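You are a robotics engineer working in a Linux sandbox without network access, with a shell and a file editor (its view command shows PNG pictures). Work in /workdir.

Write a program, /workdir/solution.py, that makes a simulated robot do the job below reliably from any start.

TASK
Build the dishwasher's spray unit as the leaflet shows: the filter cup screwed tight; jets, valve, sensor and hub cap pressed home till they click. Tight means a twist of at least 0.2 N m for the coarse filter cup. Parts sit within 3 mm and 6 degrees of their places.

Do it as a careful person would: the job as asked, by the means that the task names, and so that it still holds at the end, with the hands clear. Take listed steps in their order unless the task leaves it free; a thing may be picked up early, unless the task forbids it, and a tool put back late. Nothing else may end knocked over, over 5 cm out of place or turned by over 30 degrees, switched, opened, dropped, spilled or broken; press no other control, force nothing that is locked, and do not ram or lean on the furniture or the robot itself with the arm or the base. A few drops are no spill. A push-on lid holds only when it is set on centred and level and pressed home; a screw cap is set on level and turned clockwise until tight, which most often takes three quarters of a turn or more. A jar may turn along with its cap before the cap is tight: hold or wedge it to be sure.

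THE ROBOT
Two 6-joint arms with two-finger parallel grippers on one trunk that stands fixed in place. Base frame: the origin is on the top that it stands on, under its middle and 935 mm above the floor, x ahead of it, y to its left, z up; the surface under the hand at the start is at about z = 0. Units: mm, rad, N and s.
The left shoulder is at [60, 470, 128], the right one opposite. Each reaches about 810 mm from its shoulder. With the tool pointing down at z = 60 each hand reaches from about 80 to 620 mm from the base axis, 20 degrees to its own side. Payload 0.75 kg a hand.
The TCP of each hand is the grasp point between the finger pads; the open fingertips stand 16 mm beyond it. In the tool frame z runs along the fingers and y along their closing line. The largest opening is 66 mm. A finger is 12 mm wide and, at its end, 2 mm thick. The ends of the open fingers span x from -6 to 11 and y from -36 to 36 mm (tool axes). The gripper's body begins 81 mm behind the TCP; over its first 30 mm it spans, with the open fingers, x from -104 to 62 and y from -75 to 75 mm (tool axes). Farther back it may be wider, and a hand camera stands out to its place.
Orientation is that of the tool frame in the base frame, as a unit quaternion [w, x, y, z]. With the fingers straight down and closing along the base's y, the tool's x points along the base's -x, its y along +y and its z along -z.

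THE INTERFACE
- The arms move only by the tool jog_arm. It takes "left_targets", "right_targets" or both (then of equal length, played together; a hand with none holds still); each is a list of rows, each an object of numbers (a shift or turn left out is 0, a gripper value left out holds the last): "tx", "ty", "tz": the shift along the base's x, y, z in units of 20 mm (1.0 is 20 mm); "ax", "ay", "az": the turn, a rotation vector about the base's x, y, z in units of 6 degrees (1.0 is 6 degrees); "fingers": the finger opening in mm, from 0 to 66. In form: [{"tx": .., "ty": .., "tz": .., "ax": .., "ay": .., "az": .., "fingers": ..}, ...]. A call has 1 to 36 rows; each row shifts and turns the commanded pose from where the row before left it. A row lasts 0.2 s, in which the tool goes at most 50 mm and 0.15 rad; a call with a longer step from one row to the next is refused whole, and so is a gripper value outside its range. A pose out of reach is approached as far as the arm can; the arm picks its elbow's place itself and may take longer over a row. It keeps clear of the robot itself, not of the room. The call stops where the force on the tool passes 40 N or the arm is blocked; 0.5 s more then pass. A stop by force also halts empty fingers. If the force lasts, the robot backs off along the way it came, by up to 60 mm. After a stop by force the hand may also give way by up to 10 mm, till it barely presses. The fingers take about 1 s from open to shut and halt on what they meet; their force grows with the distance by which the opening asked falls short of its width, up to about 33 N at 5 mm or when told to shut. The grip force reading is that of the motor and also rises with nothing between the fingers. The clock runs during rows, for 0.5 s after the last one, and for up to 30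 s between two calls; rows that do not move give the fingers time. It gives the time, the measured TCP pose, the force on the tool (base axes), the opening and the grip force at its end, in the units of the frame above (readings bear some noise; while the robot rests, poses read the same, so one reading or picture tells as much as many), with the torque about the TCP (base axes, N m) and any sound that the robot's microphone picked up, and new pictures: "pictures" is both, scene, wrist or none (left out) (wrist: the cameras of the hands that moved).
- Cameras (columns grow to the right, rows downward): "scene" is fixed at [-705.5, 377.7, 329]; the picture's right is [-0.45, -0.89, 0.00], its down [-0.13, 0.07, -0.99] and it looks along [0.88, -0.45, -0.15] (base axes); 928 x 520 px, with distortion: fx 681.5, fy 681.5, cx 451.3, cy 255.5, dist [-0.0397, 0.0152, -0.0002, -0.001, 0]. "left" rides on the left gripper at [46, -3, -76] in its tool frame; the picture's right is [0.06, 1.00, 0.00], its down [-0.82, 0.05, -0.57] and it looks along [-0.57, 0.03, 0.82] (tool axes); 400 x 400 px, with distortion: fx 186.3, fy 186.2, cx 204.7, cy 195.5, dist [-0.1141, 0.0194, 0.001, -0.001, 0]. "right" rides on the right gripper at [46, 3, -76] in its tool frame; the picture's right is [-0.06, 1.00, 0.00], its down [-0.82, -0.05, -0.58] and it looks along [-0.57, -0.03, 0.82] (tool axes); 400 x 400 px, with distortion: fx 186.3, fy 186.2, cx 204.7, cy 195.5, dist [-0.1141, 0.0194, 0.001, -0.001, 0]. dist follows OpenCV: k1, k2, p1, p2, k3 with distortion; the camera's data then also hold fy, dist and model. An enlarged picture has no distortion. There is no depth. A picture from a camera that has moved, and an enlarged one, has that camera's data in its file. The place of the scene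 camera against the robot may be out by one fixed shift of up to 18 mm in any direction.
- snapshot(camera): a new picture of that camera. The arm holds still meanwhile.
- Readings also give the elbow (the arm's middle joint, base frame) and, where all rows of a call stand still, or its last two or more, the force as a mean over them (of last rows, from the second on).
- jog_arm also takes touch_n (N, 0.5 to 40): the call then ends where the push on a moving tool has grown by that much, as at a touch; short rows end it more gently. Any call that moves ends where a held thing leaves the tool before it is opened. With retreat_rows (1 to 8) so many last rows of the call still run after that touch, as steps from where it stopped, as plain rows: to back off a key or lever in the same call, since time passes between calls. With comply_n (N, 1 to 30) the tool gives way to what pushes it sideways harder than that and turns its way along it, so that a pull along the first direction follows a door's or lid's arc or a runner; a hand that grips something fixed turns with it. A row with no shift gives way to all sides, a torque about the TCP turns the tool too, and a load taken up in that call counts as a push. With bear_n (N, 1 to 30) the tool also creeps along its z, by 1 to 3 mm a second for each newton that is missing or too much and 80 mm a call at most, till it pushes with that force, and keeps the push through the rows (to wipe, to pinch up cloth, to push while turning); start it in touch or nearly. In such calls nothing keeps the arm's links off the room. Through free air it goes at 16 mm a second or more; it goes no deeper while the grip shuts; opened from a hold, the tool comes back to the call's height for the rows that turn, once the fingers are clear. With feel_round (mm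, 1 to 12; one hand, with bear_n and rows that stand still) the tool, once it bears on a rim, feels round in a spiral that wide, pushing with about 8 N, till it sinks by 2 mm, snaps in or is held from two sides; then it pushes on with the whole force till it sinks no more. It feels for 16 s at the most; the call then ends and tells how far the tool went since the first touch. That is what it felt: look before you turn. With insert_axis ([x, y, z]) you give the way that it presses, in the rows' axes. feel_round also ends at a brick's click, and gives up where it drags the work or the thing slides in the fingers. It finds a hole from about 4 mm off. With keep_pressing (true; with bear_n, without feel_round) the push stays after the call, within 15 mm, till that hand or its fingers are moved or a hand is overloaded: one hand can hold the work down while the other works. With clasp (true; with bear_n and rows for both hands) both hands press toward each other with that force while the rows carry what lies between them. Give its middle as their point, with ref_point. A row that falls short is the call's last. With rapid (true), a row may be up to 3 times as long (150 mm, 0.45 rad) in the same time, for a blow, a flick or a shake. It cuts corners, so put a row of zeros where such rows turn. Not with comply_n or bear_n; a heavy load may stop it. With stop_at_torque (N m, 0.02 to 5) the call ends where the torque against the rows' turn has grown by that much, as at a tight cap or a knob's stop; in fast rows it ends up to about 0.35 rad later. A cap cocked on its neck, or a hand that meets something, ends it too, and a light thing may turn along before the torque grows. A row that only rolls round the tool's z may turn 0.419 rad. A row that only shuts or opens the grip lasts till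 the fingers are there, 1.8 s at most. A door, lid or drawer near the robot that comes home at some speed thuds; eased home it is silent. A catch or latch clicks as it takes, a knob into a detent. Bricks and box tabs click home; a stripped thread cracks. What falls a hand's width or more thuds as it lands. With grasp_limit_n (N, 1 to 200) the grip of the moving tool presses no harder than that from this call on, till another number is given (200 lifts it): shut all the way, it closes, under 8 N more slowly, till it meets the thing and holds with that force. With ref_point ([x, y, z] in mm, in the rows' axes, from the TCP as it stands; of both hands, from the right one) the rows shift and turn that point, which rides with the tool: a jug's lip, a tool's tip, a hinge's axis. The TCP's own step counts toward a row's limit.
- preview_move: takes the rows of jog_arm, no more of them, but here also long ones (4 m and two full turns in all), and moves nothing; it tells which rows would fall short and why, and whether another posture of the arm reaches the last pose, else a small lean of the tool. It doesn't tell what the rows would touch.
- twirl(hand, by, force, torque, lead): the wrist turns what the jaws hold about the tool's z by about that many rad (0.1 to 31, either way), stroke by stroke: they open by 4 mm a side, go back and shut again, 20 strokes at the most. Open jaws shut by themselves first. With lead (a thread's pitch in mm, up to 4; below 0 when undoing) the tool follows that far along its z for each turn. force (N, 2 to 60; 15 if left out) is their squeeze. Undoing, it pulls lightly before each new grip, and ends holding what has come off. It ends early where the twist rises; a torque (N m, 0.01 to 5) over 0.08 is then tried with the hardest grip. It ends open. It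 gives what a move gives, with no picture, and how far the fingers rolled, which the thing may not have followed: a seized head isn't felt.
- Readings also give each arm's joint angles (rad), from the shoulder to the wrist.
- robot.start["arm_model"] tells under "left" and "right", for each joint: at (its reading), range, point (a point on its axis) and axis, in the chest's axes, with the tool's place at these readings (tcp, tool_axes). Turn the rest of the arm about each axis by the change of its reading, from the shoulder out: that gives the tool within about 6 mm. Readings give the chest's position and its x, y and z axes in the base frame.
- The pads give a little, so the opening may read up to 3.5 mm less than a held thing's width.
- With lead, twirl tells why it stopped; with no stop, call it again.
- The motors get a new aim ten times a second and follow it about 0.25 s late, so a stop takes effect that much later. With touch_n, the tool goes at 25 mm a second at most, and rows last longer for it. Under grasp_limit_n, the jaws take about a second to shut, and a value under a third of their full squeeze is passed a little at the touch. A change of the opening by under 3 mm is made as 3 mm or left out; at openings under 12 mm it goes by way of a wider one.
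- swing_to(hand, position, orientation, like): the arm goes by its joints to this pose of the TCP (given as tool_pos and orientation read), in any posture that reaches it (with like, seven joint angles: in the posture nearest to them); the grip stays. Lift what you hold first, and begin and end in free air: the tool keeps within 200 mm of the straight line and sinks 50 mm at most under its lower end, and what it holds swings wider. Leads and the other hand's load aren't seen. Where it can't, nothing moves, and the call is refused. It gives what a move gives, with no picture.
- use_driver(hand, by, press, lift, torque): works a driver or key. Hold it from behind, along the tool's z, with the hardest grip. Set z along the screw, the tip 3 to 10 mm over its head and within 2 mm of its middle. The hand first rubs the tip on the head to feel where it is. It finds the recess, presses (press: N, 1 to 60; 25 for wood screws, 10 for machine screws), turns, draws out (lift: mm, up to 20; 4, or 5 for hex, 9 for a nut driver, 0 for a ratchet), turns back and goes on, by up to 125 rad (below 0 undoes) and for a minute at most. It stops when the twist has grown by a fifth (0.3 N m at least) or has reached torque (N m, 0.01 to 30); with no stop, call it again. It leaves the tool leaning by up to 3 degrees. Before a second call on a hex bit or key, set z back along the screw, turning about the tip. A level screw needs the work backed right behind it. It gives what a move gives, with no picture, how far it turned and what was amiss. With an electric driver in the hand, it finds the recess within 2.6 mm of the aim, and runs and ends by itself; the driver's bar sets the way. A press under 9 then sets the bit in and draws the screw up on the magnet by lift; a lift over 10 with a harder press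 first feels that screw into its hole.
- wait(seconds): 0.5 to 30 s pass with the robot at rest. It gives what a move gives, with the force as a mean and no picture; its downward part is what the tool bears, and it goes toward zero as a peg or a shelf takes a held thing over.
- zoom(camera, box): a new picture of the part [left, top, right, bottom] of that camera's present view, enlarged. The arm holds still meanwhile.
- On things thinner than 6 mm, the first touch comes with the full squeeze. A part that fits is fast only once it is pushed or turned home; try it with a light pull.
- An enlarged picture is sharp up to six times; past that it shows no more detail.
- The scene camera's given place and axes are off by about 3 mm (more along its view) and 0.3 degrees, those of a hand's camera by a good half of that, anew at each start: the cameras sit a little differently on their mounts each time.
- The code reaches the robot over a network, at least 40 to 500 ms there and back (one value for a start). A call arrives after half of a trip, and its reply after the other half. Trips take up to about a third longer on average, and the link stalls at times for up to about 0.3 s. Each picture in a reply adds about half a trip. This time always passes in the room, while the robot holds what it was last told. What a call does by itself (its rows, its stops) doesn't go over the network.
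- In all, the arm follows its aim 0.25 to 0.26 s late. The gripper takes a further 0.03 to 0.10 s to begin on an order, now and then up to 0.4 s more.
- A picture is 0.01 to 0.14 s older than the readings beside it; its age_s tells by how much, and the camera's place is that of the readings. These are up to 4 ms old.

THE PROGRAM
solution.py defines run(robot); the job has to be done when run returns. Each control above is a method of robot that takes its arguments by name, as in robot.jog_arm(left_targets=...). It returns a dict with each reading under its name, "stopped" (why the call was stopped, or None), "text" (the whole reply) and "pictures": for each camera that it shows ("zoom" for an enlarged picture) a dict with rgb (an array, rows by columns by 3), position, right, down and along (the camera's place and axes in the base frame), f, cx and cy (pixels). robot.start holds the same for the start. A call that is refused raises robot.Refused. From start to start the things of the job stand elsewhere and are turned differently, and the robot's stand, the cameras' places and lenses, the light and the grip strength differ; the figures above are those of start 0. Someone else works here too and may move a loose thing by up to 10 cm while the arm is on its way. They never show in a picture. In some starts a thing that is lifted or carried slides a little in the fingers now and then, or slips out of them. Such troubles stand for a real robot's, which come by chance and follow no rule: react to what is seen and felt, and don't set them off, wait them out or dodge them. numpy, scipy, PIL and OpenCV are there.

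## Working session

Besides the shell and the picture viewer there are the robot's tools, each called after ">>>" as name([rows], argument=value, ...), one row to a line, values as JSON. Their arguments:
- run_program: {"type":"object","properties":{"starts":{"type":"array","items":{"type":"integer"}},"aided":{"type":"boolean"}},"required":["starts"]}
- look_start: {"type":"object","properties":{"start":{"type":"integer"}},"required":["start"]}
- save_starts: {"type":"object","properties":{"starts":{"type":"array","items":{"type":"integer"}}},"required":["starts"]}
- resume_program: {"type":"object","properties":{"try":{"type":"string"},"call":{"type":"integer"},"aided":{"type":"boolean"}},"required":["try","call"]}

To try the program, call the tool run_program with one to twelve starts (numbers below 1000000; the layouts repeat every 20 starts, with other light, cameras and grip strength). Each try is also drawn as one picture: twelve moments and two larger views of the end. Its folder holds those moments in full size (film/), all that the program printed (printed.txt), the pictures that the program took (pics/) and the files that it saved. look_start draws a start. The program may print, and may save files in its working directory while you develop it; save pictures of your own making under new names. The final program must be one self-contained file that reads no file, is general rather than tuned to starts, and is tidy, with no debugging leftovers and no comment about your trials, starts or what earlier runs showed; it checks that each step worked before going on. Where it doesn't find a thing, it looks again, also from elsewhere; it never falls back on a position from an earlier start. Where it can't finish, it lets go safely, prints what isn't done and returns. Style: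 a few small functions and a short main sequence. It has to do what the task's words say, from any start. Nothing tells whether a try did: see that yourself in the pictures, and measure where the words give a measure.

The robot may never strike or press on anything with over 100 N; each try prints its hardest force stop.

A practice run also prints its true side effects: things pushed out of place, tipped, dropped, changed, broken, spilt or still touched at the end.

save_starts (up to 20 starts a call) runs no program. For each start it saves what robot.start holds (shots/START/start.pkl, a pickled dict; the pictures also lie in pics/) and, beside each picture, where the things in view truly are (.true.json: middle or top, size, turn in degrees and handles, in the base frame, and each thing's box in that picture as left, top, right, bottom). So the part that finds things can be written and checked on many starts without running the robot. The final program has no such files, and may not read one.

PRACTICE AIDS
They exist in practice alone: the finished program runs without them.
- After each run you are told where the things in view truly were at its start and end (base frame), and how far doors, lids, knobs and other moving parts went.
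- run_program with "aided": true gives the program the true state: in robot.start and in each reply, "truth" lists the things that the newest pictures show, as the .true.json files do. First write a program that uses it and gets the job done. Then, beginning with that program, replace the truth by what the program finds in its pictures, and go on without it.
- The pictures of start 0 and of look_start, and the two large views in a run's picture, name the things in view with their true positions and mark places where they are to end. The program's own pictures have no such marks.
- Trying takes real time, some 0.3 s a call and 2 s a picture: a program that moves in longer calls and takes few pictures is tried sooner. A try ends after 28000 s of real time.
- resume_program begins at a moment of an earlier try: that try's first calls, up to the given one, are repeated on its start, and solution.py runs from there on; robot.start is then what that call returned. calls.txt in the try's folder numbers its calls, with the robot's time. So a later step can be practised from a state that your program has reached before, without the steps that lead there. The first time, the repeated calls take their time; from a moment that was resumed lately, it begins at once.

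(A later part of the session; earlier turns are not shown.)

```bash
cd /workdir && cat src/d_hand.py src/e_room.py
```

```text
# ---------------------------------------------------------------- one hand

# How far the readings may be out: joint zeros, sag per N m, the camera's mount, the arm's stand.
ERROR_SPREAD = np.r_[[2 * DEG] * 6, np.multiply((0, 0.1, 0.2, 1, 1, 0), DEG), 2, 2, 2, [0.3 * DEG] * 3,
                     2, 2, 2, 0.3 * DEG, 0.3 * DEG, 0]
STIFFNESS = np.array([95, 240, 210, 50, 55, 25])                   # N m per rad
STICTION = np.array([0.0048, 0.003, 0.0098, 0.0028, 0.0028, 0.0075])  # rad that a joint stays short of its aim
LEAD = np.array([-STICTION, STICTION])
GRIND = np.array([0, 0.0014, 0, 0, 0, 0])                          # more of that per N m of the arm's weight
DROOP = np.array([0, 0.003, 0.003, 0.02, 0.009, 0])                # rad per N m of the arm's weight
ROW_KEYS, ROW_UNITS = ('tx', 'ty', 'tz', 'ax', 'ay', 'az'), np.repeat((20, 6 * DEG), 3)
ROW_GRAIN = np.repeat((0.1, 0.01 * DEG), 3)                        # what the robot rounds a row to
FINGER = ((16, (-3, 7), (0, 2.5)), (-32, (-21, 19), (5, 24)), (-48, (-27, 27), (7, 28)), (-74, (-19, 19), (8, 28)))


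def reading_pose(at, *axes):
    return pose(at, Rotation.from_matrix(np.transpose(axes)).as_rotvec())


def finger_blinds(opening):
    """Corners (tool frame) of what the hand hides from its camera, with a small margin."""
    finger = np.vstack([grid(np.add(xs, (-1, 1.5)), np.add(ys, (opening / 2 - 1.2, opening / 2 + 1.5)), [z + 1])
                        for z, xs, ys in FINGER])
    return [finger, finger * (1, -1, 1), grid((-19, 0), np.linspace(-75, 75, 9), (-72, -90))]


class Hand:
    """Moves one arm in true poses, making up for the errors of its readings and for its soft, sticky joints."""

    def __init__(self, robot, bench, name):
        self.robot, self.bench, self.readings, self.name, self.side = robot, bench, bench.readings, name, SIDES[name]
        tool = reading_pose(robot.start[name + '_tool_pos'], *robot.start['arm_model'][name]['tool_axes'])
        self.picture = robot.start['pictures'][name]
        self.mount = inv(tool) @ reading_pose(*(self.picture[key] for key in ('position', 'right', 'down', 'along')))
        self.errors = np.zeros(len(ERROR_SPREAD))
        self.lead = LEAD
        self.forget_aim()
        self.home = pose((290, -400 * self.side, 230)) @ attitude(0)
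        self.held = self.grasp = self.picked_at = None

    def forget_aim(self):
        self.aim, self.aim_is_known = self.joints, False
        self.command = chain(self.side, self.aim)[0]

    def call(self, control, **arguments):
        try:
            reply = getattr(self.robot, control)(**arguments)
        except self.robot.Refused as refusal:
            reply = {'stopped': str(refusal), 'text': ''}
        self.readings.update(reply)
        self.bench.heard += ''.join(line for line in reply['text'].splitlines() if 'heard' in line)
        if self.held:
            self.held.pose = self.tool @ inv(self.grasp)
        if reply['stopped']:
            for hand in self.bench.hands:
                if hand is self or hand.name + '_targets' in arguments:
                    hand.forget_aim()
            raise Trouble(reply['stopped'])
        return reply

    @property
    def joints(self):
        """The joint readings, sharpened by the finer reading of the tool's place."""
        q = np.delete(self.readings[self.name + '_joint angles'], 2)
        tool, places, axes = chain(self.side, q)
        levers = np.cross(axes, tool[:3, 3] - places).T
        return q + np.linalg.lstsq(levers, self.readings[self.name + '_tool_pos'] - tool[:3, 3], rcond=0.05)[0]

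    @property
    def other(self):
        return next(hand for hand in self.bench.hands if hand is not self)

    @property
    def opening(self):
        return self.readings[self.name + '_opening']

    @property
    def tool(self):
        return self.true_pose(self.joints, self.errors)

    def above(self, tool):
        return self.tool[2, 3] - tool[2, 3]

    def true_pose(self, q, errors, torques=None):
        torques = weight_torques(self.side, q) if torques is None else torques
        return pose(errors[18:21], errors[21:]) @ chain(self.side, q + errors[:6] + errors[6:12] * torques)[0]

    def lens(self, errors):
        return pose(errors[12:15], errors[15:18]) @ self.mount

    def joints_at(self, tool):
        """The joint readings at which the tool truly has this pose, or None if it is out of reach."""
        q = joints_for(self.side, inv(pose(self.errors[18:21], self.errors[21:])) @ tool)
        readings = q - self.errors[:6] - self.errors[6:12] * weight_torques(self.side, q)
        return readings if q[2] > LOWEST[2] and np.all((readings > LOWEST) & (readings < HIGHEST)) else None

    def aim_for(self, q, way):
        """What the motors must aim at for the joints to come to rest at q, coming that way."""
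        share, weight = np.clip(0.5 + way / 0.003, 0, 1), weight_torques(self.side, q)
        return q - DROOP * weight + (2 * share - 1) * GRIND * abs(weight) + (1 - share) * self.lead[0] + share * self.lead[1]

    def swing(self, q):
        self.aim = self.aim_for(q, q - self.joints)
        self.command = chain(self.side, self.aim)[0]
        self.call('swing_to', hand=self.name, position=self.command[:3, 3].tolist(), like=np.insert(self.aim, 2, 0).tolist(),
                  orientation=np.roll(Rotation.from_matrix(self.command[:3, :3]).as_quat(), 1).tolist())
        self.aim_is_known = True

    def rows(self, aims):
        """The rows that take the motors through these aims: one for each, or more where they lie far apart."""
        rows = []
        for aim in aims:
            number, excess = 1, 1.0
            while excess >= 1:
                number = int(np.ceil(number * excess))
                frames = [chain(self.side, q)[0] for q in np.linspace(self.aim, aim, number + 1)]
                excess = max((norm(gap(a, b).reshape(2, 3), axis=1) / (45, 0.14)).max() for a, b in zip(frames, frames[1:]))
            for frame in frames[1:]:
                step = (gap(self.command, frame) / ROW_GRAIN).round() * ROW_GRAIN
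                rows.append(dict(zip(ROW_KEYS, (step / ROW_UNITS).tolist())))
                self.command = moved(self.command, step)
            self.aim = aim
        return rows

    def jog(self, aims, fingers=None, **options):
        rows = self.rows(aims)
        if fingers is not None:
            rows[0]['fingers'] = float(fingers)
        for i in range(0, len(rows), 36):
            self.call('jog_arm', **{self.name + '_targets': rows[i:i + 36]}, **options)

    def load(self, q, force):
        """How much farther the motors must aim for the fingertips to push with this force."""
        tool, places, axes = chain(self.side, q)
        return np.cross(axes, put(tool, 20 * Z) - places) @ force / 1000 / STIFFNESS

    def follow(self, path, fingers=None):
        """Goes through these joint angles and comes to rest at the last."""
        aims, rest = [], self.joints
        for q in path:
            if q is None:
                raise Trouble('out of reach')
            aims.append(self.aim_for(q, q - rest))
            rest = np.clip(rest, q - 0.0015, q + 0.0015)
        self.jog(aims + [aims[-1], self.aim_for(q, 0)], fingers)

    def glide(self, target, stride=20, fingers=None):
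        """Goes straight to the pose, at first about stride mm a row and then ever more slowly."""
        start = self.tool
        step = gap(start, target)
        number = int(2 * max(norm(step[:3]) / stride, norm(step[3:]) / 0.13)) + 2
        self.follow([self.joints_at(moved(start, (1 - left ** 2) * step)) for left in np.arange(number)[::-1] / number], fingers)

    def settle(self, target, within=0.5, tries=5, **options):
        """Glides through free air till the pose is met, learning how far the joints stay behind."""
        for _ in range(tries):
            before = self.joints
            self.glide(target, **options)
            q = self.joints_at(target)
            went = np.array([q - before < -0.002, q - before > 0.002])
            self.lead = np.clip(self.lead + 0.15 * went * np.clip(q - self.joints, -0.005, 0.005), LEAD - 0.004, LEAD + 0.004)
            if norm(gap(self.tool, target)[:3] * (1, 1, 0.4)) < within:
                break

    def grip(self, opening, **options):
        self.jog([self.aim], opening, **options)
        return self.opening

    def look(self, points=None):
        """A picture, enlarged on these points if there are any."""
        if points is None:
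            picture = self.call('snapshot', camera=self.name)['pictures'][self.name]
        else:
            pixels = View(self.picture, self.tool @ self.lens(self.errors)).pixels(points)
            half = np.clip(np.ptp(pixels, axis=0).max() / 2 + 12, 34, 199)
            middle = np.clip((pixels.min(0) + pixels.max(0)) / 2, half, 400 - half)
            box = np.r_[middle - half, middle + half].round().astype(int).tolist()
            picture = self.call('zoom', camera=self.name, box=box)['pictures']['zoom']
        return self.view(picture, self.joints, self.opening)

    def view(self, picture, q, opening):
        tool = self.true_pose(q, self.errors)
        view = View(picture, tool @ self.lens(self.errors), [put(tool, blind) for blind in finger_blinds(opening)])
        view.hand, view.tool, view.source = self, tool, (picture, q, opening)
        return view


def calibrate(hands, sightings, sump):
    """Finds the errors of the arms' readings and the sump's place from sightings (view, fit) of the sump."""
    notes = []
    for view, found in sightings:
        spread = inv(found.certainty + 1e-6 * np.eye(6)) + np.diag([0.3] * 3 + [0.001] * 3) ** 2
        q = view.source[1]
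        notes.append((view.hand, q, weight_torques(view.hand.side, q), inv(view.camera) @ found.pose,
                      np.linalg.cholesky(inv(spread)).T))

    def unpack(x):
        return moved(sump, np.r_[x[:2], 0, 0, 0, x[2] * DEG]), dict(zip(hands, x[3:].reshape(len(hands), -1) * ERROR_SPREAD))

    def misses(x):
        place, errors = unpack(x)
        return np.concatenate([weigh @ gap(place, hand.true_pose(q, errors[hand], torques) @ hand.lens(errors[hand]) @ seen)
                               for hand, q, torques, seen, weigh in notes] + [x[3:]])

    place, errors = unpack(least_squares(misses, np.zeros(3 + len(hands) * len(ERROR_SPREAD)), x_scale=10,
                                         loss='soft_l1', f_scale=2, max_nfev=15).x)
    for hand in hands:
        hand.errors = errors[hand]
    return place


# ---------------------------------------------------------------- keeping clear of things

HAND_BODY = (((-74, (-19, 19), (-75, 75)), (-98, (-24, 24), (-75, 75))),                                    # rail
             ((-73, (40, 61), (-9, 9)), (-93, (30, 62), (-12, 12)), (-110, (20, 50), (-12, 12))),           # camera
             ((-97, (-104, -100), (-22, 22)), (-118, (-114, -40), (-22, 22)), (-138, (-75, -40), (-22, 22))),  # bracket
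             ((-98, (-36, 32), (-40, 40)), (-140, (-38, 32), (-30, 30))))                                   # motor
ARM_BASE = Shape('arm base', [Solid(0, 22, 108), Solid(0, 80, 80), Solid(0, 165, 62)])
MAST = Shape('mast', [Solid(0, 62, 48), Solid(0, 160, 35, x=-5), Solid(0, 500, 40, x=-35)])
FIXTURES = [Thing(MAST, pose())] + [Thing(ARM_BASE, pose(shoulder(side) * (1, 1, 0))) for side in SIDES.values()]


class Bench:
    """The two hands and all that is known to be on the counter."""

    def __init__(self, robot):
        self.readings = dict(robot.start)
        self.hands = [Hand(robot, self, name) for name in SIDES]
        self.sump, self.loose, self.heard = None, [], ''
        self.clutter = grid(steps(100, 700, 15), steps(-700, 700, 15), [135])

    @property
    def things(self):
        return FIXTURES + self.loose + (self.sump.family() if self.sump else [])

    def fitted(self, shape):
        return next(thing for thing in self.sump.family() if thing.shape is shape)

    def lacks(self, shape):
        return sum(thing.shape is shape for thing in self.things) < KIT.count(shape)


@cache
def hand_points(opening):
    """Points (tool frame) that stand for the hand, and how far each is to keep from things."""
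    finger = np.vstack([cloud(FINGER[:2], 7), cloud(FINGER[1:], 14)]) + opening / 2 * Y
    points = np.vstack([finger, finger * (1, -1, 1)] + [cloud(slices, 19) for slices in HAND_BODY])
    return points, np.minimum(0.8 + 0.07 * (16 - points[:, 2]), 10)


def link_points(side, q):
    """Points along the middle of the upper arm, and of the forearm up to the hand."""
    tool, places, _ = chain(side, q)
    return np.linspace(places[1], places[2], 12), np.vstack([np.linspace(places[2], places[4], 12), put(tool, -165 * Z)])


def strain(side, tools):
    """How awkward each pose is for the arm; infinite if it is out of reach."""
    q, tilt = joints_for(side, tools), np.arccos(np.clip(-tools[:, 2, 2], -1, 1))
    is_reached = np.all((q > LOWEST + 0.14) & (q < HIGHEST - 0.14), 1) & (q[:, 4] > 0.25) & (tilt < 60 * DEG)
    terms = tilt / 0.8, 0.5 / (q[:, 2] - 0.19), q[:, 3] / 2.5, 0.35 / (q[:, 4] + 0.01), q[:, 5] / 4
    return np.where(is_reached, np.square(terms).sum(0), np.inf)


class Space:
    """The room that a hand has while the other one stands at a given pose, or else at home."""

    def __init__(self, hand, other_tool=None, without=(), besides=()):
        other, other_tool = hand.other, hand.other.home if other_tool is None else other_tool
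        forearm = link_points(other.side, joints_for(other.side, other_tool))[1]
        self.hand, self.things = hand, [t for t in (*hand.bench.things, *besides) if t not in (hand.held, *without)]
        self.tree = cKDTree(np.vstack([hand.bench.clutter, put(other_tool, hand_points(20)[0])]
                                      + [forearm + 35 * way for way in (X, Y, Z, -X, -Y, -Z)]))

    def distance(self, points):
        return np.minimum(clearance(points, self.things), self.tree.query(points, distance_upper_bound=76)[0] - 6)

    def room(self, tool, opening, spare=0, laden=False):
        """How many times over the arm has the room that it needs at this pose, besides so many mm to spare."""
        hand, (points, margins) = self.hand, hand_points(round(opening))
        points = put(tool, points)
        if np.any(points[:, 2] < spare + margins):
            return 0.0
        upper_arm, forearm = link_points(hand.side, joints_for(hand.side, tool))
        if cKDTree(np.vstack([upper_arm, forearm[:-5]])).query(points)[0].min() < 45:
            return 0.0
        if laden and hand.held:
            load = put(tool @ inv(hand.grasp), hand.held.shape.points)
            if min(self.distance(load).min(), load[:, 2].min()) < spare - 5:
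                return 0.0
        return min(((self.distance(points) - spare) / margins).min(), (self.distance(forearm).min() - spare - 32) / 10)

    def easiest(self, tools, opening, rise):
        """The pose, out of these, that is best reached from this far above, and what it costs."""
        strains = np.maximum(strain(self.hand.side, tools), strain(self.hand.side, pose(rise * Z) @ tools))
        best, least = None, np.inf
        for i in np.argsort(strains):
            if strains[i] + 0.2 >= least:
                break
            room = self.room(tools[i], opening)
            room = min(room, self.room(up(tools[i], rise), opening), self.room(up(tools[i], 75), opening)) if room > 1 else room
            cost = strains[i] + 1.5 * max(0, 2.5 - room) ** 2
            if room > 1 and cost < least:
                best, least = tools[i], cost
        return best, least


def climb(hand, q, level):
    """Joint angles that take the tool up to that level: straight while the arm reaches, then from the shoulder."""
    tool, path = hand.true_pose(q, hand.errors), [q]
    for rise in np.arange(25, level - tool[2, 3] + 13, 25):
        q = hand.joints_at(up(tool, rise))
        path.append(q if q is not None and q[2] > 0.5 and q[4] > 0.2 else path[-1] - (0, 0.045, 0, 0, 0, 0))
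    return path


def route(hand, target, opening):
    """Joint angles for a clear way to the target: up, across (with the arm drawn in, if need be) and down."""
    space, start, end = Space(hand, hand.other.tool), hand.joints, hand.joints_at(target)

    def is_clear(path, spare):
        return all(space.room(hand.true_pose(q, hand.errors), opening, spare, True) > 1 for q in path)

    if end is None:
        raise Trouble('out of reach')
    for via in [], [np.r_[q[0], hand.joints_at(hand.home)[1:5], q[5]] for q in (start, end)]:
        for level in (0, 90, 130, 170, 210, 250, 300):
            out, back = climb(hand, start, level), climb(hand, end, level)
            corners = [out[-1], *via, back[-1]]
            across = np.vstack([steps(a, b, (0.03, 0.03, 0.04, 0.08, 0.08, 0.12)) for a, b in zip(corners, corners[1:])])
            if is_clear(across[::-1], 18) and is_clear(out[2:] + back[1:], -4):
                return out + corners + back[::-1]
    raise Trouble('no clear way for the %s hand' % hand.name)


def travel(hand, target, opening=None, alone=True):
    """Takes the hand to the target through free air. If it is to work alone, the other hand goes home first."""
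    if alone:
        park(hand.other)
    if not hand.aim_is_known:
        hand.follow(climb(hand, hand.joints, min(hand.tool[2, 3] + 60, 230)))
        hand.swing(hand.joints)
    hand.follow(route(hand, target, max(hand.opening, opening or 0)), opening)
    if norm(gap(hand.tool, target)[:3]) > 10:
        hand.forget_aim()
        raise Trouble('the %s hand did not arrive' % hand.name)


def park(hand):
    if norm(gap(hand.tool, hand.home)[:3]) > 20:
        travel(hand, hand.home, alone=False)
```

```bash
cd /workdir && cat src/f_find.py src/g_survey.py src/h_plan.py
```

```text
# ---------------------------------------------------------------- finding the things

CELL = 2.5
COUNTER = grid(steps(-20, 730, CELL), steps(-720, 560, CELL), [0]).reshape(len(steps(-20, 730, CELL)), -1, 3)


def patch(size):
    return cv2.getStructuringElement(cv2.MORPH_ELLIPSE, (int(size / CELL) | 1,) * 2)


def top_view(views, known, height, tint):
    """A map of how much of the tint there is at that height: the median of the views that show each place."""
    layers, places = [], COUNTER + height * Z
    bodies = [put(thing.pose, solid.corners()) for thing in known for solid in thing.shape.solids]
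    for view in views:
        near = norm(places - view.eye, axis=-1) < 1.8 * view.eye[2]
        pixels = np.full(near.shape + (2,), -1.0)
        pixels[near] = view.pixels(places[near])
        likeness = view.rgb @ tint - 2 * abs(view.rgb @ np.cross(tint, unit(np.ones(3))))
        likeness = np.float32(likeness if tint in (LIGHT, DARK) else np.maximum(likeness, 0))
        layers.append(np.where(view.sample(pixels, cv2.erode(view.free_of(bodies), None)), view.sample(pixels, likeness), np.inf))
    layers = np.sort(layers, 0)
    shown = np.isfinite(layers).sum(0)
    median = np.take_along_axis(layers, np.maximum(shown[None] - 1, 0) // 2, 0)[0]
    return np.where(shown, median, np.median(median[shown > 0]))


def spots(bench, views, mark, floor, number):
    """The places that look most like the mark, each with its strength."""
    middle, inner, outer, tint = mark
    radii = np.hypot(*np.meshgrid(*[np.arange(-16, 17) * CELL] * 2))
    inside = (radii >= inner) & (radii <= outer)
    around = [radii < inner - 2] * (inner > 0) + [(radii > outer + 1) & (radii < outer + 8)]
    likeness = top_view(views, bench.things, floor + middle[2], tint)
    strength = np.min([cv2.filter2D(likeness, -1, inside / inside.sum() - rest / rest.sum()) for rest in around], 0)
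    peaks = (strength == cv2.dilate(strength, patch(22))) & (strength > 3)
    peaks[peaks] = cKDTree(bench.clutter).query(COUNTER[peaks] + 25 * Z)[0] > 8
    return sorted(zip(strength[peaks], COUNTER[peaks] + floor * Z), key=lambda spot: -spot[0])[:number]


def resting_poses(shape, place):
    """The ways, unlike in their outline, in which a round part may rest on that place."""
    headings = () if not shape.lies else turns(6) / 2 if shape.disc else turns(20)
    return [shape.resting(place, 0)] + [shape.resting(place, heading, shape.lies) for heading in headings]


def guesses(bench, views, shape, floor=0, slack=7):
    """Where the shape's marks suggest it: for each such place its strength and the poses it may have there."""
    if len(shape.marks) == 1:
        return [(strength, resting_poses(shape, place))
                for strength, place in spots(bench, views, shape.marks[0], floor, KIT.count(shape) + 2)]
    marks = [(np.multiply(mark[0], (1, 1, 0)), spots(bench, views, mark, floor, 25)) for mark in shape.marks]
    pairs = [(np.sqrt(s * t), [pose(a, (bearing(b - a) - bearing(second - first)) * Z) @ pose(-first)])
             for (first, ones), (second, others) in combinations(marks, 2)
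             for s, a in ones for t, b in others if abs(norm(b - a) - norm(second - first)) < slack]
    return sorted(pairs, key=lambda pair: -pair[0])[:4]


def sliding(thing, shift, turn, play=1.0):
    """The doubt of a resting thing's pose: it may have slid and turned; the rest is the camera's own play."""
    is_round = thing.shape.spins > 2 and abs(thing.axis[2]) > 0.9
    return shift, shift, 1.5 * play, 0.005 * play, 0.005 * play, 0 if is_round else turn


def best_fit(views, known, shape, poses):
    """The pose, out of these, that the three views with the best sight of the place bear out best."""
    first = Thing(shape, poses[0])
    views = sorted(views, key=lambda view: -unhidden(view, first.points, known).mean() ** 2 / norm(first.middle - view.eye))[:3]

    def refit(view, frame, search):
        return fit(view, Thing(shape, frame), sliding(Thing(shape, frame), search, 0.2, 0.2), search, known)

    starts = sorted((refit(view, frame, 0.3 * shape.width + 2) for view in views[:2] for frame in poses), reverse=True)
    rounds = [[refit(view, start.pose, 4) for view in views] for start in starts[:5]]
    return max(Fit(np.mean([found.score for found in fits]), max(fits).pose) for fits in rounds)


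def find_parts(bench, views, shapes, floor=0):
    """Adds those of the missing parts of these shapes that the views show resting at that height."""
    for shape in dict.fromkeys(shapes):
        guessed = guesses(bench, views, shape, floor) if bench.lacks(shape) else []
        fits = [(strength, best_fit(views, bench.things, shape, poses))
                for strength, poses in guessed if strength > 0.3 * guessed[0][0]]
        for strength, found in sorted(fits, key=lambda entry: -entry[0] * entry[1].score ** 4):
            part = Thing(shape, found.pose, floor)
            is_new = clearance(part.middle[None], bench.things)[0] > 3
            log('.cand', shape.name, float(strength), found.score, part.middle, is_new)
            if found.score > 0.42 and is_new and bench.lacks(shape):
                bench.loose.append(part)


def sight_sump(view, guess):
    rough = fit(view, Thing(SUMP, guess), (10, 10, 10, 0.05, 0.05, 0.1), 25)
    return fit(view, Thing(SUMP, rough.pose), (20, 20, 20, 0.1, 0.1, 0.1))


def find_sump(bench, views):
    """The sump's rough pose, from views that need not agree with each other."""
    fits = [sight_sump(view, poses[0]) for view in views for _, poses in guesses(bench, [view], SUMP, slack=12)]
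    best = max(fits, key=lambda found: found.count * found.score ** 4, default=Fit())
    if best.score < 0.5:
        raise Trouble('the sump is not to be seen')
    return Thing(SUMP, best.pose).rested()


def find_clutter(views, known):
    """Points on the large light things about: a wire basket, and boards that lie or lean back."""
    light = top_view(views, known, 10, LIGHT)
    light *= (clearance(COUNTER, known) > 12) / np.median(light)
    filled = cv2.morphologyEx(np.uint8(light > 1.7), cv2.MORPH_CLOSE, patch(40))
    cv2.drawContours(filled, cv2.findContours(filled, cv2.RETR_EXTERNAL, cv2.CHAIN_APPROX_SIMPLE)[0], -1, 1, cv2.FILLED)
    large = filled & cv2.dilate(cv2.erode(filled, patch(140)), patch(200))
    solid = cv2.morphologyEx(np.uint8(light > 1.5), cv2.MORPH_OPEN, patch(25))
    basket = large & (cv2.blur(large * (solid - 0.33), (81, 81)) < 0)
    heights = np.where(basket, 125, np.maximum(30 * large, 1.6 * CELL * cv2.distanceTransform(large, cv2.DIST_L2, 3)))
    return np.vstack([COUNTER[::4, ::4][heights[::4, ::4] >= z] + z * Z for z in range(25, 270, 16)])


# ---------------------------------------------------------------- looking

STATIONS = ((240, 500), (380, 470), (470, 370), (440, 190), (360, 90), (250, 90), (140, 140), (190, 300))


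def look_from(hand, tools):
    """The view from the first of these poses that the hand can take, if there is one."""
    space = Space(hand)
    for tool, cost in zip(tools, strain(hand.side, np.array(tools))):
        if cost < 4 and space.room(tool, 66, 20) > 1:
            travel(hand, tool, 66)
            return [hand.look()]
    return []


def overview(bench, heading):
    """Views of the whole counter from above."""
    return [view for hand in bench.hands for x, y in STATIONS
            for view in look_from(hand, [pose((x, -y * hand.side, z)) @ attitude(heading * hand.side) for z in (220, 190)])]


def orbit(hand, centre):
    """Views of that point with the wrist in many postures."""
    outward, views = unit((centre - shoulder(hand.side)) * (1, 1, 0)), []
    for heading, tilt in ((150, -25), (120, -45), (60, -25), (10, -25), (0, 0), (-60, -5), (-100, -30), (-150, -45)):
        facing = attitude(bearing(outward) + heading * DEG, tilt * DEG) @ pose((28, 0, -158))
        views += look_from(hand, [pose(centre - back * outward) @ facing for back in range(0, 260, 20)])
    return views


def survey(bench, heading):
    """Finds the sump, measures the arms' errors on it, and then finds all else."""
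    views = overview(bench, heading)
    sump = find_sump(bench, views)
    near_views = [view for hand in bench.hands[::-1] for view in orbit(hand, put(sump, (25, 0, 60)))]
    sightings = [(view, found) for view in views + near_views
                 if (found := sight_sump(view, sump)).score > 0.7 and found.count > 100]
    log('sightings', [view.hand.name[0] + '%d' % (found.score * 100) for view, found in sightings])
    if any(sum(view.hand is hand for view, _ in sightings) < 5 for hand in bench.hands):
        raise Trouble('the sump is not seen well enough')
    bench.sump = Thing(SUMP, calibrate(bench.hands, sightings, sump), is_home=True)
    log('sump', g6(np.eye(4), bench.sump.pose), [hand.errors[:6] / DEG for hand in bench.hands])
    views = [view.hand.view(*view.source) for view in views + near_views]
    find_parts(bench, views, [ARM])
    bench.clutter = find_clutter(views, bench.things)
    find_parts(bench, views, KIT)
    log('found', len(bench.loose), draw_map(bench, views))


def search(bench, heading):
    """Looks for the parts that are missing, on the counter and on the sump."""
    views = overview(bench, heading)
    find_parts(bench, views, KIT)
    log('found', len(bench.loose), draw_map(bench, views))


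def measure(view, thing, doubt, reach=0.0):
    """The pose in which the view shows the thing."""
    found = fit(view, thing, doubt, reach, [other for other in view.hand.bench.things if other is not thing])
    log('see', thing.shape.name, found.score, found.count, g6(thing.pose, found.pose))
    if found.score < 0.33:
        raise Trouble('the %s is not where it was' % thing.shape.name)
    return found.pose


def is_reversed(view, part):
    """Looks for the disc on the end that is taken for the top. Tells whether the other end is the likelier top."""
    shape, top = part.shape, put(part.pose, part.shape.height * Z)
    if not shape.disc or unit(view.eye - top) @ part.axis < 0.55:
        return False
    pixels, scale = view.pixels(put(part.pose, circle(0, 0, shape.height, shape.disc))), view.scale(top)
    shifts = grid(*[steps(-1.5, 1.5, 0.15) * scale] * 2)
    strength = contrast(view, pixels[:, None] + shifts, unit(pixels - pixels.mean(0)), np.zeros((len(pixels), 3)), 0.25 * scale)
    part.discs = part.discs[0] + (np.log(np.median(strength, 0).max() / (np.percentile(strength, 30) + 0.3) + 0.1),), part.discs[1]
    log('disc', shape.name, np.round(part.discs[0], 1), np.round(part.discs[1], 1), 'facing', unit(view.eye - top) @ part.axis, crop(view, top))
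    at_top, at_foot = (np.mean(looks or 1.0) for looks in part.discs)
    return at_top < at_foot


def examine(hand, part):
    """Measures a loose part from close by. Returns its pose as this hand sees it."""
    shape, others = part.shape, [thing for thing in hand.bench.things if thing is not part]
    view = hand.look(np.vstack([part.points + offset for offset in circle(0, 0, 0, 9)[::9]]))
    found = fit(view, part, sliding(part, 5, 0.15, 0.6), 8, others)
    if found.score < 0.6:
        poses = [part.pose] + (resting_poses(shape, (*part.middle[:2], part.floor)) if shape.lies else [])
        found = best_fit([view], others, shape, poses)
    part.pose = Thing(shape, found.pose, part.floor).rested()
    hand.bench.loose.remove(part)
    part.pose = seen = measure(view, part, sliding(part, 3, 0.1, 0.6))
    hand.bench.loose.append(part)
    if is_reversed(view, part):
        part.reverse()
    part.pose = part.rested()
    return seen


def check_grasp(hand):
    """Measures how the part sits in the fingers. Tells whether its top is at the end that was taken for it."""
    part, view = hand.held, hand.look(hand.held.points)
    axes, lever = view.tool[:3, :3], part.at - put(view.tool, PINCH)
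    doubt = np.block([[axes, np.cross(axes.T, lever).T], [0 * axes, axes]]) * (1.5, 1, 1.2, 0.02, 0.06, 0.03)
    tipped = [Thing(part.shape, view.tool @ pose(PINCH, angle * Y) @ pose(-PINCH) @ inv(view.tool) @ part.pose)
              for angle in (0, 0.12, -0.12, 0.24, -0.24)]
    part.pose = max(tipped, key=lambda thing: fit(view, thing, doubt, 3).score + 0.08 * (thing is tipped[0])).pose
    part.pose = measure(view, part, doubt, 3)
    log('  in hand', g6(inv(hand.grasp), inv(view.tool) @ part.pose))
    was_wrong = is_reversed(view, part)
    if was_wrong:
        part.reverse()
        hand.picked_at = hand.picked_at @ part.shape.flip
    hand.grasp = inv(part.pose) @ view.tool
    return not was_wrong


def sight_guide(hand, shape, spot):
    """The pose of a fitted thing as this hand sees it round that spot of it."""
    bench, guide = hand.bench, hand.bench.fitted(shape)
    if shape is ARM:
        seen = measure(hand.look(), guide, (1.5, 1.5, 1, 0.02, 0.02, 0.08), 10)
        guide.move_to(pose(guide.at, bearing(seen[:, 0]) * Z))
    else:
        is_covered = hand.held and hand.held.shape is STRAINER
        sump = measure(hand.look(), bench.sump, (3, 3, 1.5, 0.004, 0.004, 0.003 if is_covered else 0.04), 8)
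        seen = sump @ inv(bench.sump.pose) @ guide.pose
        bench.sump.move_to(Thing(SUMP, sump).rested())
    others = [thing for thing in bench.things if thing is not guide]
    close = fit(hand.look(put(seen, circle(*spot, 35))), Thing(shape, seen), (0.8, 0.8, 0.8, 0.002, 0.002, 0.002), 0, others)
    log('close', shape.name, close.score, close.count, g6(seen, close.pose))
    return close.pose if close.score > 0.4 else seen


# ---------------------------------------------------------------- choosing how to take things

PINCH = np.array([2.0, 0, 16])     # the point between the fingertips (tool frame)
RISE = 30                          # how far above its work a hand stops to look


@dataclass(eq=False)
class Seat:
    shape: Shape
    guide: Shape        # what the part goes into or onto
    at: tuple           # where its foot comes to rest, in the guide's frame
    mouth: float        # how far above that it first meets the guide
    fit: str = 'loose'  # or 'click', 'tight' or 'screw'
    ledges: tuple = ()  # further heights at which it may catch

    def frame(self, guide_pose):
        """The part's upright pose in this seat."""
        return pose(put(guide_pose, self.at), bearing(guide_pose[:, 0]) * Z)


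# In the leaflet's order.
SEATS = [Seat(SENSOR, SUMP, (*SENSOR_PORT, 45.2), 6.8, 'click'), Seat(VALVE, SUMP, (*VALVE_PORT, 45.2), 6.8, 'click'),
         Seat(TUBE, SUMP, (WELL, 0, 11.7), 32.3), Seat(STRAINER, SUMP, (0, 0, 44.5), 90.5, ledges=(37.5, 14.2)),
         Seat(CUP, TUBE, (0, 0, 4.7), 42.3, 'screw'),
         Seat(SEAL, SUMP, (0, 0, 82), 53, 'tight'), Seat(BEARING, SUMP, (0, 0, 90.3), 44.7), Seat(ARM, SUMP, (0, 0, 100.5), 34.5),
         Seat(THRUST, SUMP, (0, 0, 118.5), 16.5), Seat(CAP, SUMP, (0, 0, 126.5), 8.5, 'click'),
         *(Seat(WASH_JET, ARM, (x, 0, 13), 5.3, 'click') for x in INNER_SOCKETS),
         *(Seat(DRIVE_JET, ARM, (x, 0, 13), 5.3, 'click') for x in END_SOCKETS)]


def free_seats(bench):
    return [seat for seat in SEATS if all(thing.seat is not seat for thing in bench.things)]


@dataclass(eq=False)
class Hold:
    hand: Hand
    grasp: np.ndarray     # the tool's pose in the part's frame

    def tools(self, thing):
        """The tool poses in which the hold fits the thing where it is."""
        return thing.pose @ spins(thing.shape.spins) @ self.grasp


def grasp_at(point, slant, bite, heading=0.0):
    return pose(point) @ attitude(heading, -slant * DEG) @ pose(bite * Z - PINCH)


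def grasps(shape):
    """The firm ways to hold a part: from its top, and ever more from its side."""
    firm = [grasp_at(shape.grip, slant, shape.bite - 2.5 * abs(np.sin(2 * slant * DEG)), heading)
            for slant in ((0, 20, 33, 39, 45, 52, 65, 90, 110, -90) if shape.lies else (0, 18, 33))
            for heading in turns(1 + (shape.spins == 1))]
    return firm + [shape.flip @ grasp_at(shape.grip, 45, 2.8)] * bool(shape.disc)


def cramped_grasps(shape):
    """More ways to get a peg out of a tight place: with the very fingertips, across it or from end to end."""
    middle = shape.height / 2 * Z
    level = [grasp_at(middle, side * slant, 2.5) for slant in range(50, 131, 10) for side in (1, -1)]
    level.append(pose(middle, np.pi / 2 * X) @ pose(2.5 * Z - PINCH))
    return [pose(turn=roll * DEG * Z) @ grasp for grasp in level for roll in (0, 7.5, -7.5) if shape.disc]


def touches(point, leans=(0, 18, 33, 45)):
    """Tool poses in which the fingertips, upright or leaning, touch this point from above."""
    return np.vstack([pose(point) @ spins(16) @ attitude(0, -lean * DEG) @ pose(5 * (lean > 0) * X - PINCH)
                      for lean in leans])


def prop_spot(arm, seat):
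    """Where the spray arm is to be held down while a jet is pressed into this seat: at its other end."""
    end = END_SOCKETS[seat.at[0] < 0]
    return end, 0, 32.5 if any(jet.seat.at[0] == end for jet in arm.bears) else 13.5


def prop_pose(hand, seat):
    arm = hand.bench.fitted(ARM)
    return Space(hand).easiest(touches(put(arm.pose, prop_spot(arm, seat)) + 10 * Z), 0, RISE)


def space_at(hand, seat, part):
    """The room for a hand that works at this seat, and what the other hand's help there costs."""
    prop, cost = prop_pose(hand.other, seat) if seat and seat.guide is ARM else (None, 0)
    return Space(hand, prop, [part]), cost


def resting_places(bench, part):
    """The part as it could be set down on the free places of the counter."""
    shape, places = part.shape, grid(steps(110, 470, 45), steps(-360, 360, 45), [0])
    columns = places[:, None] + steps(0, 120, 20)[:, None] * Z
    is_free = Space(bench.hands[0], without=[part]).distance(columns).min(1) > shape.width / 2 + 30
    attitudes = [(0, 0)] + [(heading, shape.lies) for heading in turns(12) if shape.lies]
    return [Thing(shape, shape.resting(place, *angles)) for place in places[is_free] for angles in attitudes
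            if shape.spins > 2]


def stays_in_reach(bench, part, place):
    """Whether the part, if left in this place, can still be taken with ease once the spray arm is on."""
    top_works = Thing(TOP_WORKS, bench.sump.pose)
    for hand in bench.hands:
        space = Space(hand, without=[part], besides=[top_works])
        if any(space.easiest(Hold(hand, grasp).tools(place), part.shape.gape(grasp), RISE)[1] < 2.5 for grasp in grasps(part.shape)):
            return True
    return False


def plan(bench, part, starts, goals):
    """The cheapest chain of holds and resting places that takes the part from one of the starts to one of the goals."""
    holds = [Hold(hand, grasp) for hand in bench.hands for grasp in grasps(part.shape)]
    makeshifts = [Hold(hand, grasp) for hand in bench.hands for grasp in cramped_grasps(part.shape)]
    places, spaces = goals + resting_places(bench, part), cache(lambda hand, seat: space_at(hand, seat, part))
    tickets, reached = count(), set()
    queue = [(0, next(tickets), None, [start]) for start in starts]
    while queue:
        cost, _, unchecked, chain_so_far = heappop(queue)
        last = chain_so_far[-1]
        if last in reached or cost == np.inf:
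            continue
        if unchecked:
            hold, place, estimate = unchecked
            space, help_cost = spaces(hold.hand, place.seat)
            rise = RISE + (place.seat.mouth if place.seat else 0)
            cost += help_cost + space.easiest(hold.tools(place), part.shape.gape(hold.grasp), rise)[1] - estimate
            heappush(queue, (cost, next(tickets), None, chain_so_far))
        elif last in goals:
            log('plan', part.shape.name, float(cost), tell(chain_so_far))
            return chain_so_far
        else:
            reached.add(last)
            for following in set(places if isinstance(last, Hold) else holds + makeshifts * (last in starts)) - reached:
                hold, place = (last, following) if isinstance(last, Hold) else (following, last)
                estimate = strain(hold.hand.side, hold.tools(place)).min()
                detour = 7 * (place not in goals) if following is place else 12 * (hold not in holds)
                heappush(queue, (cost + estimate + detour, next(tickets), (hold, place, estimate), chain_so_far + [following]))
    raise Trouble('no way to take the %s to its place' % part.shape.name)
```

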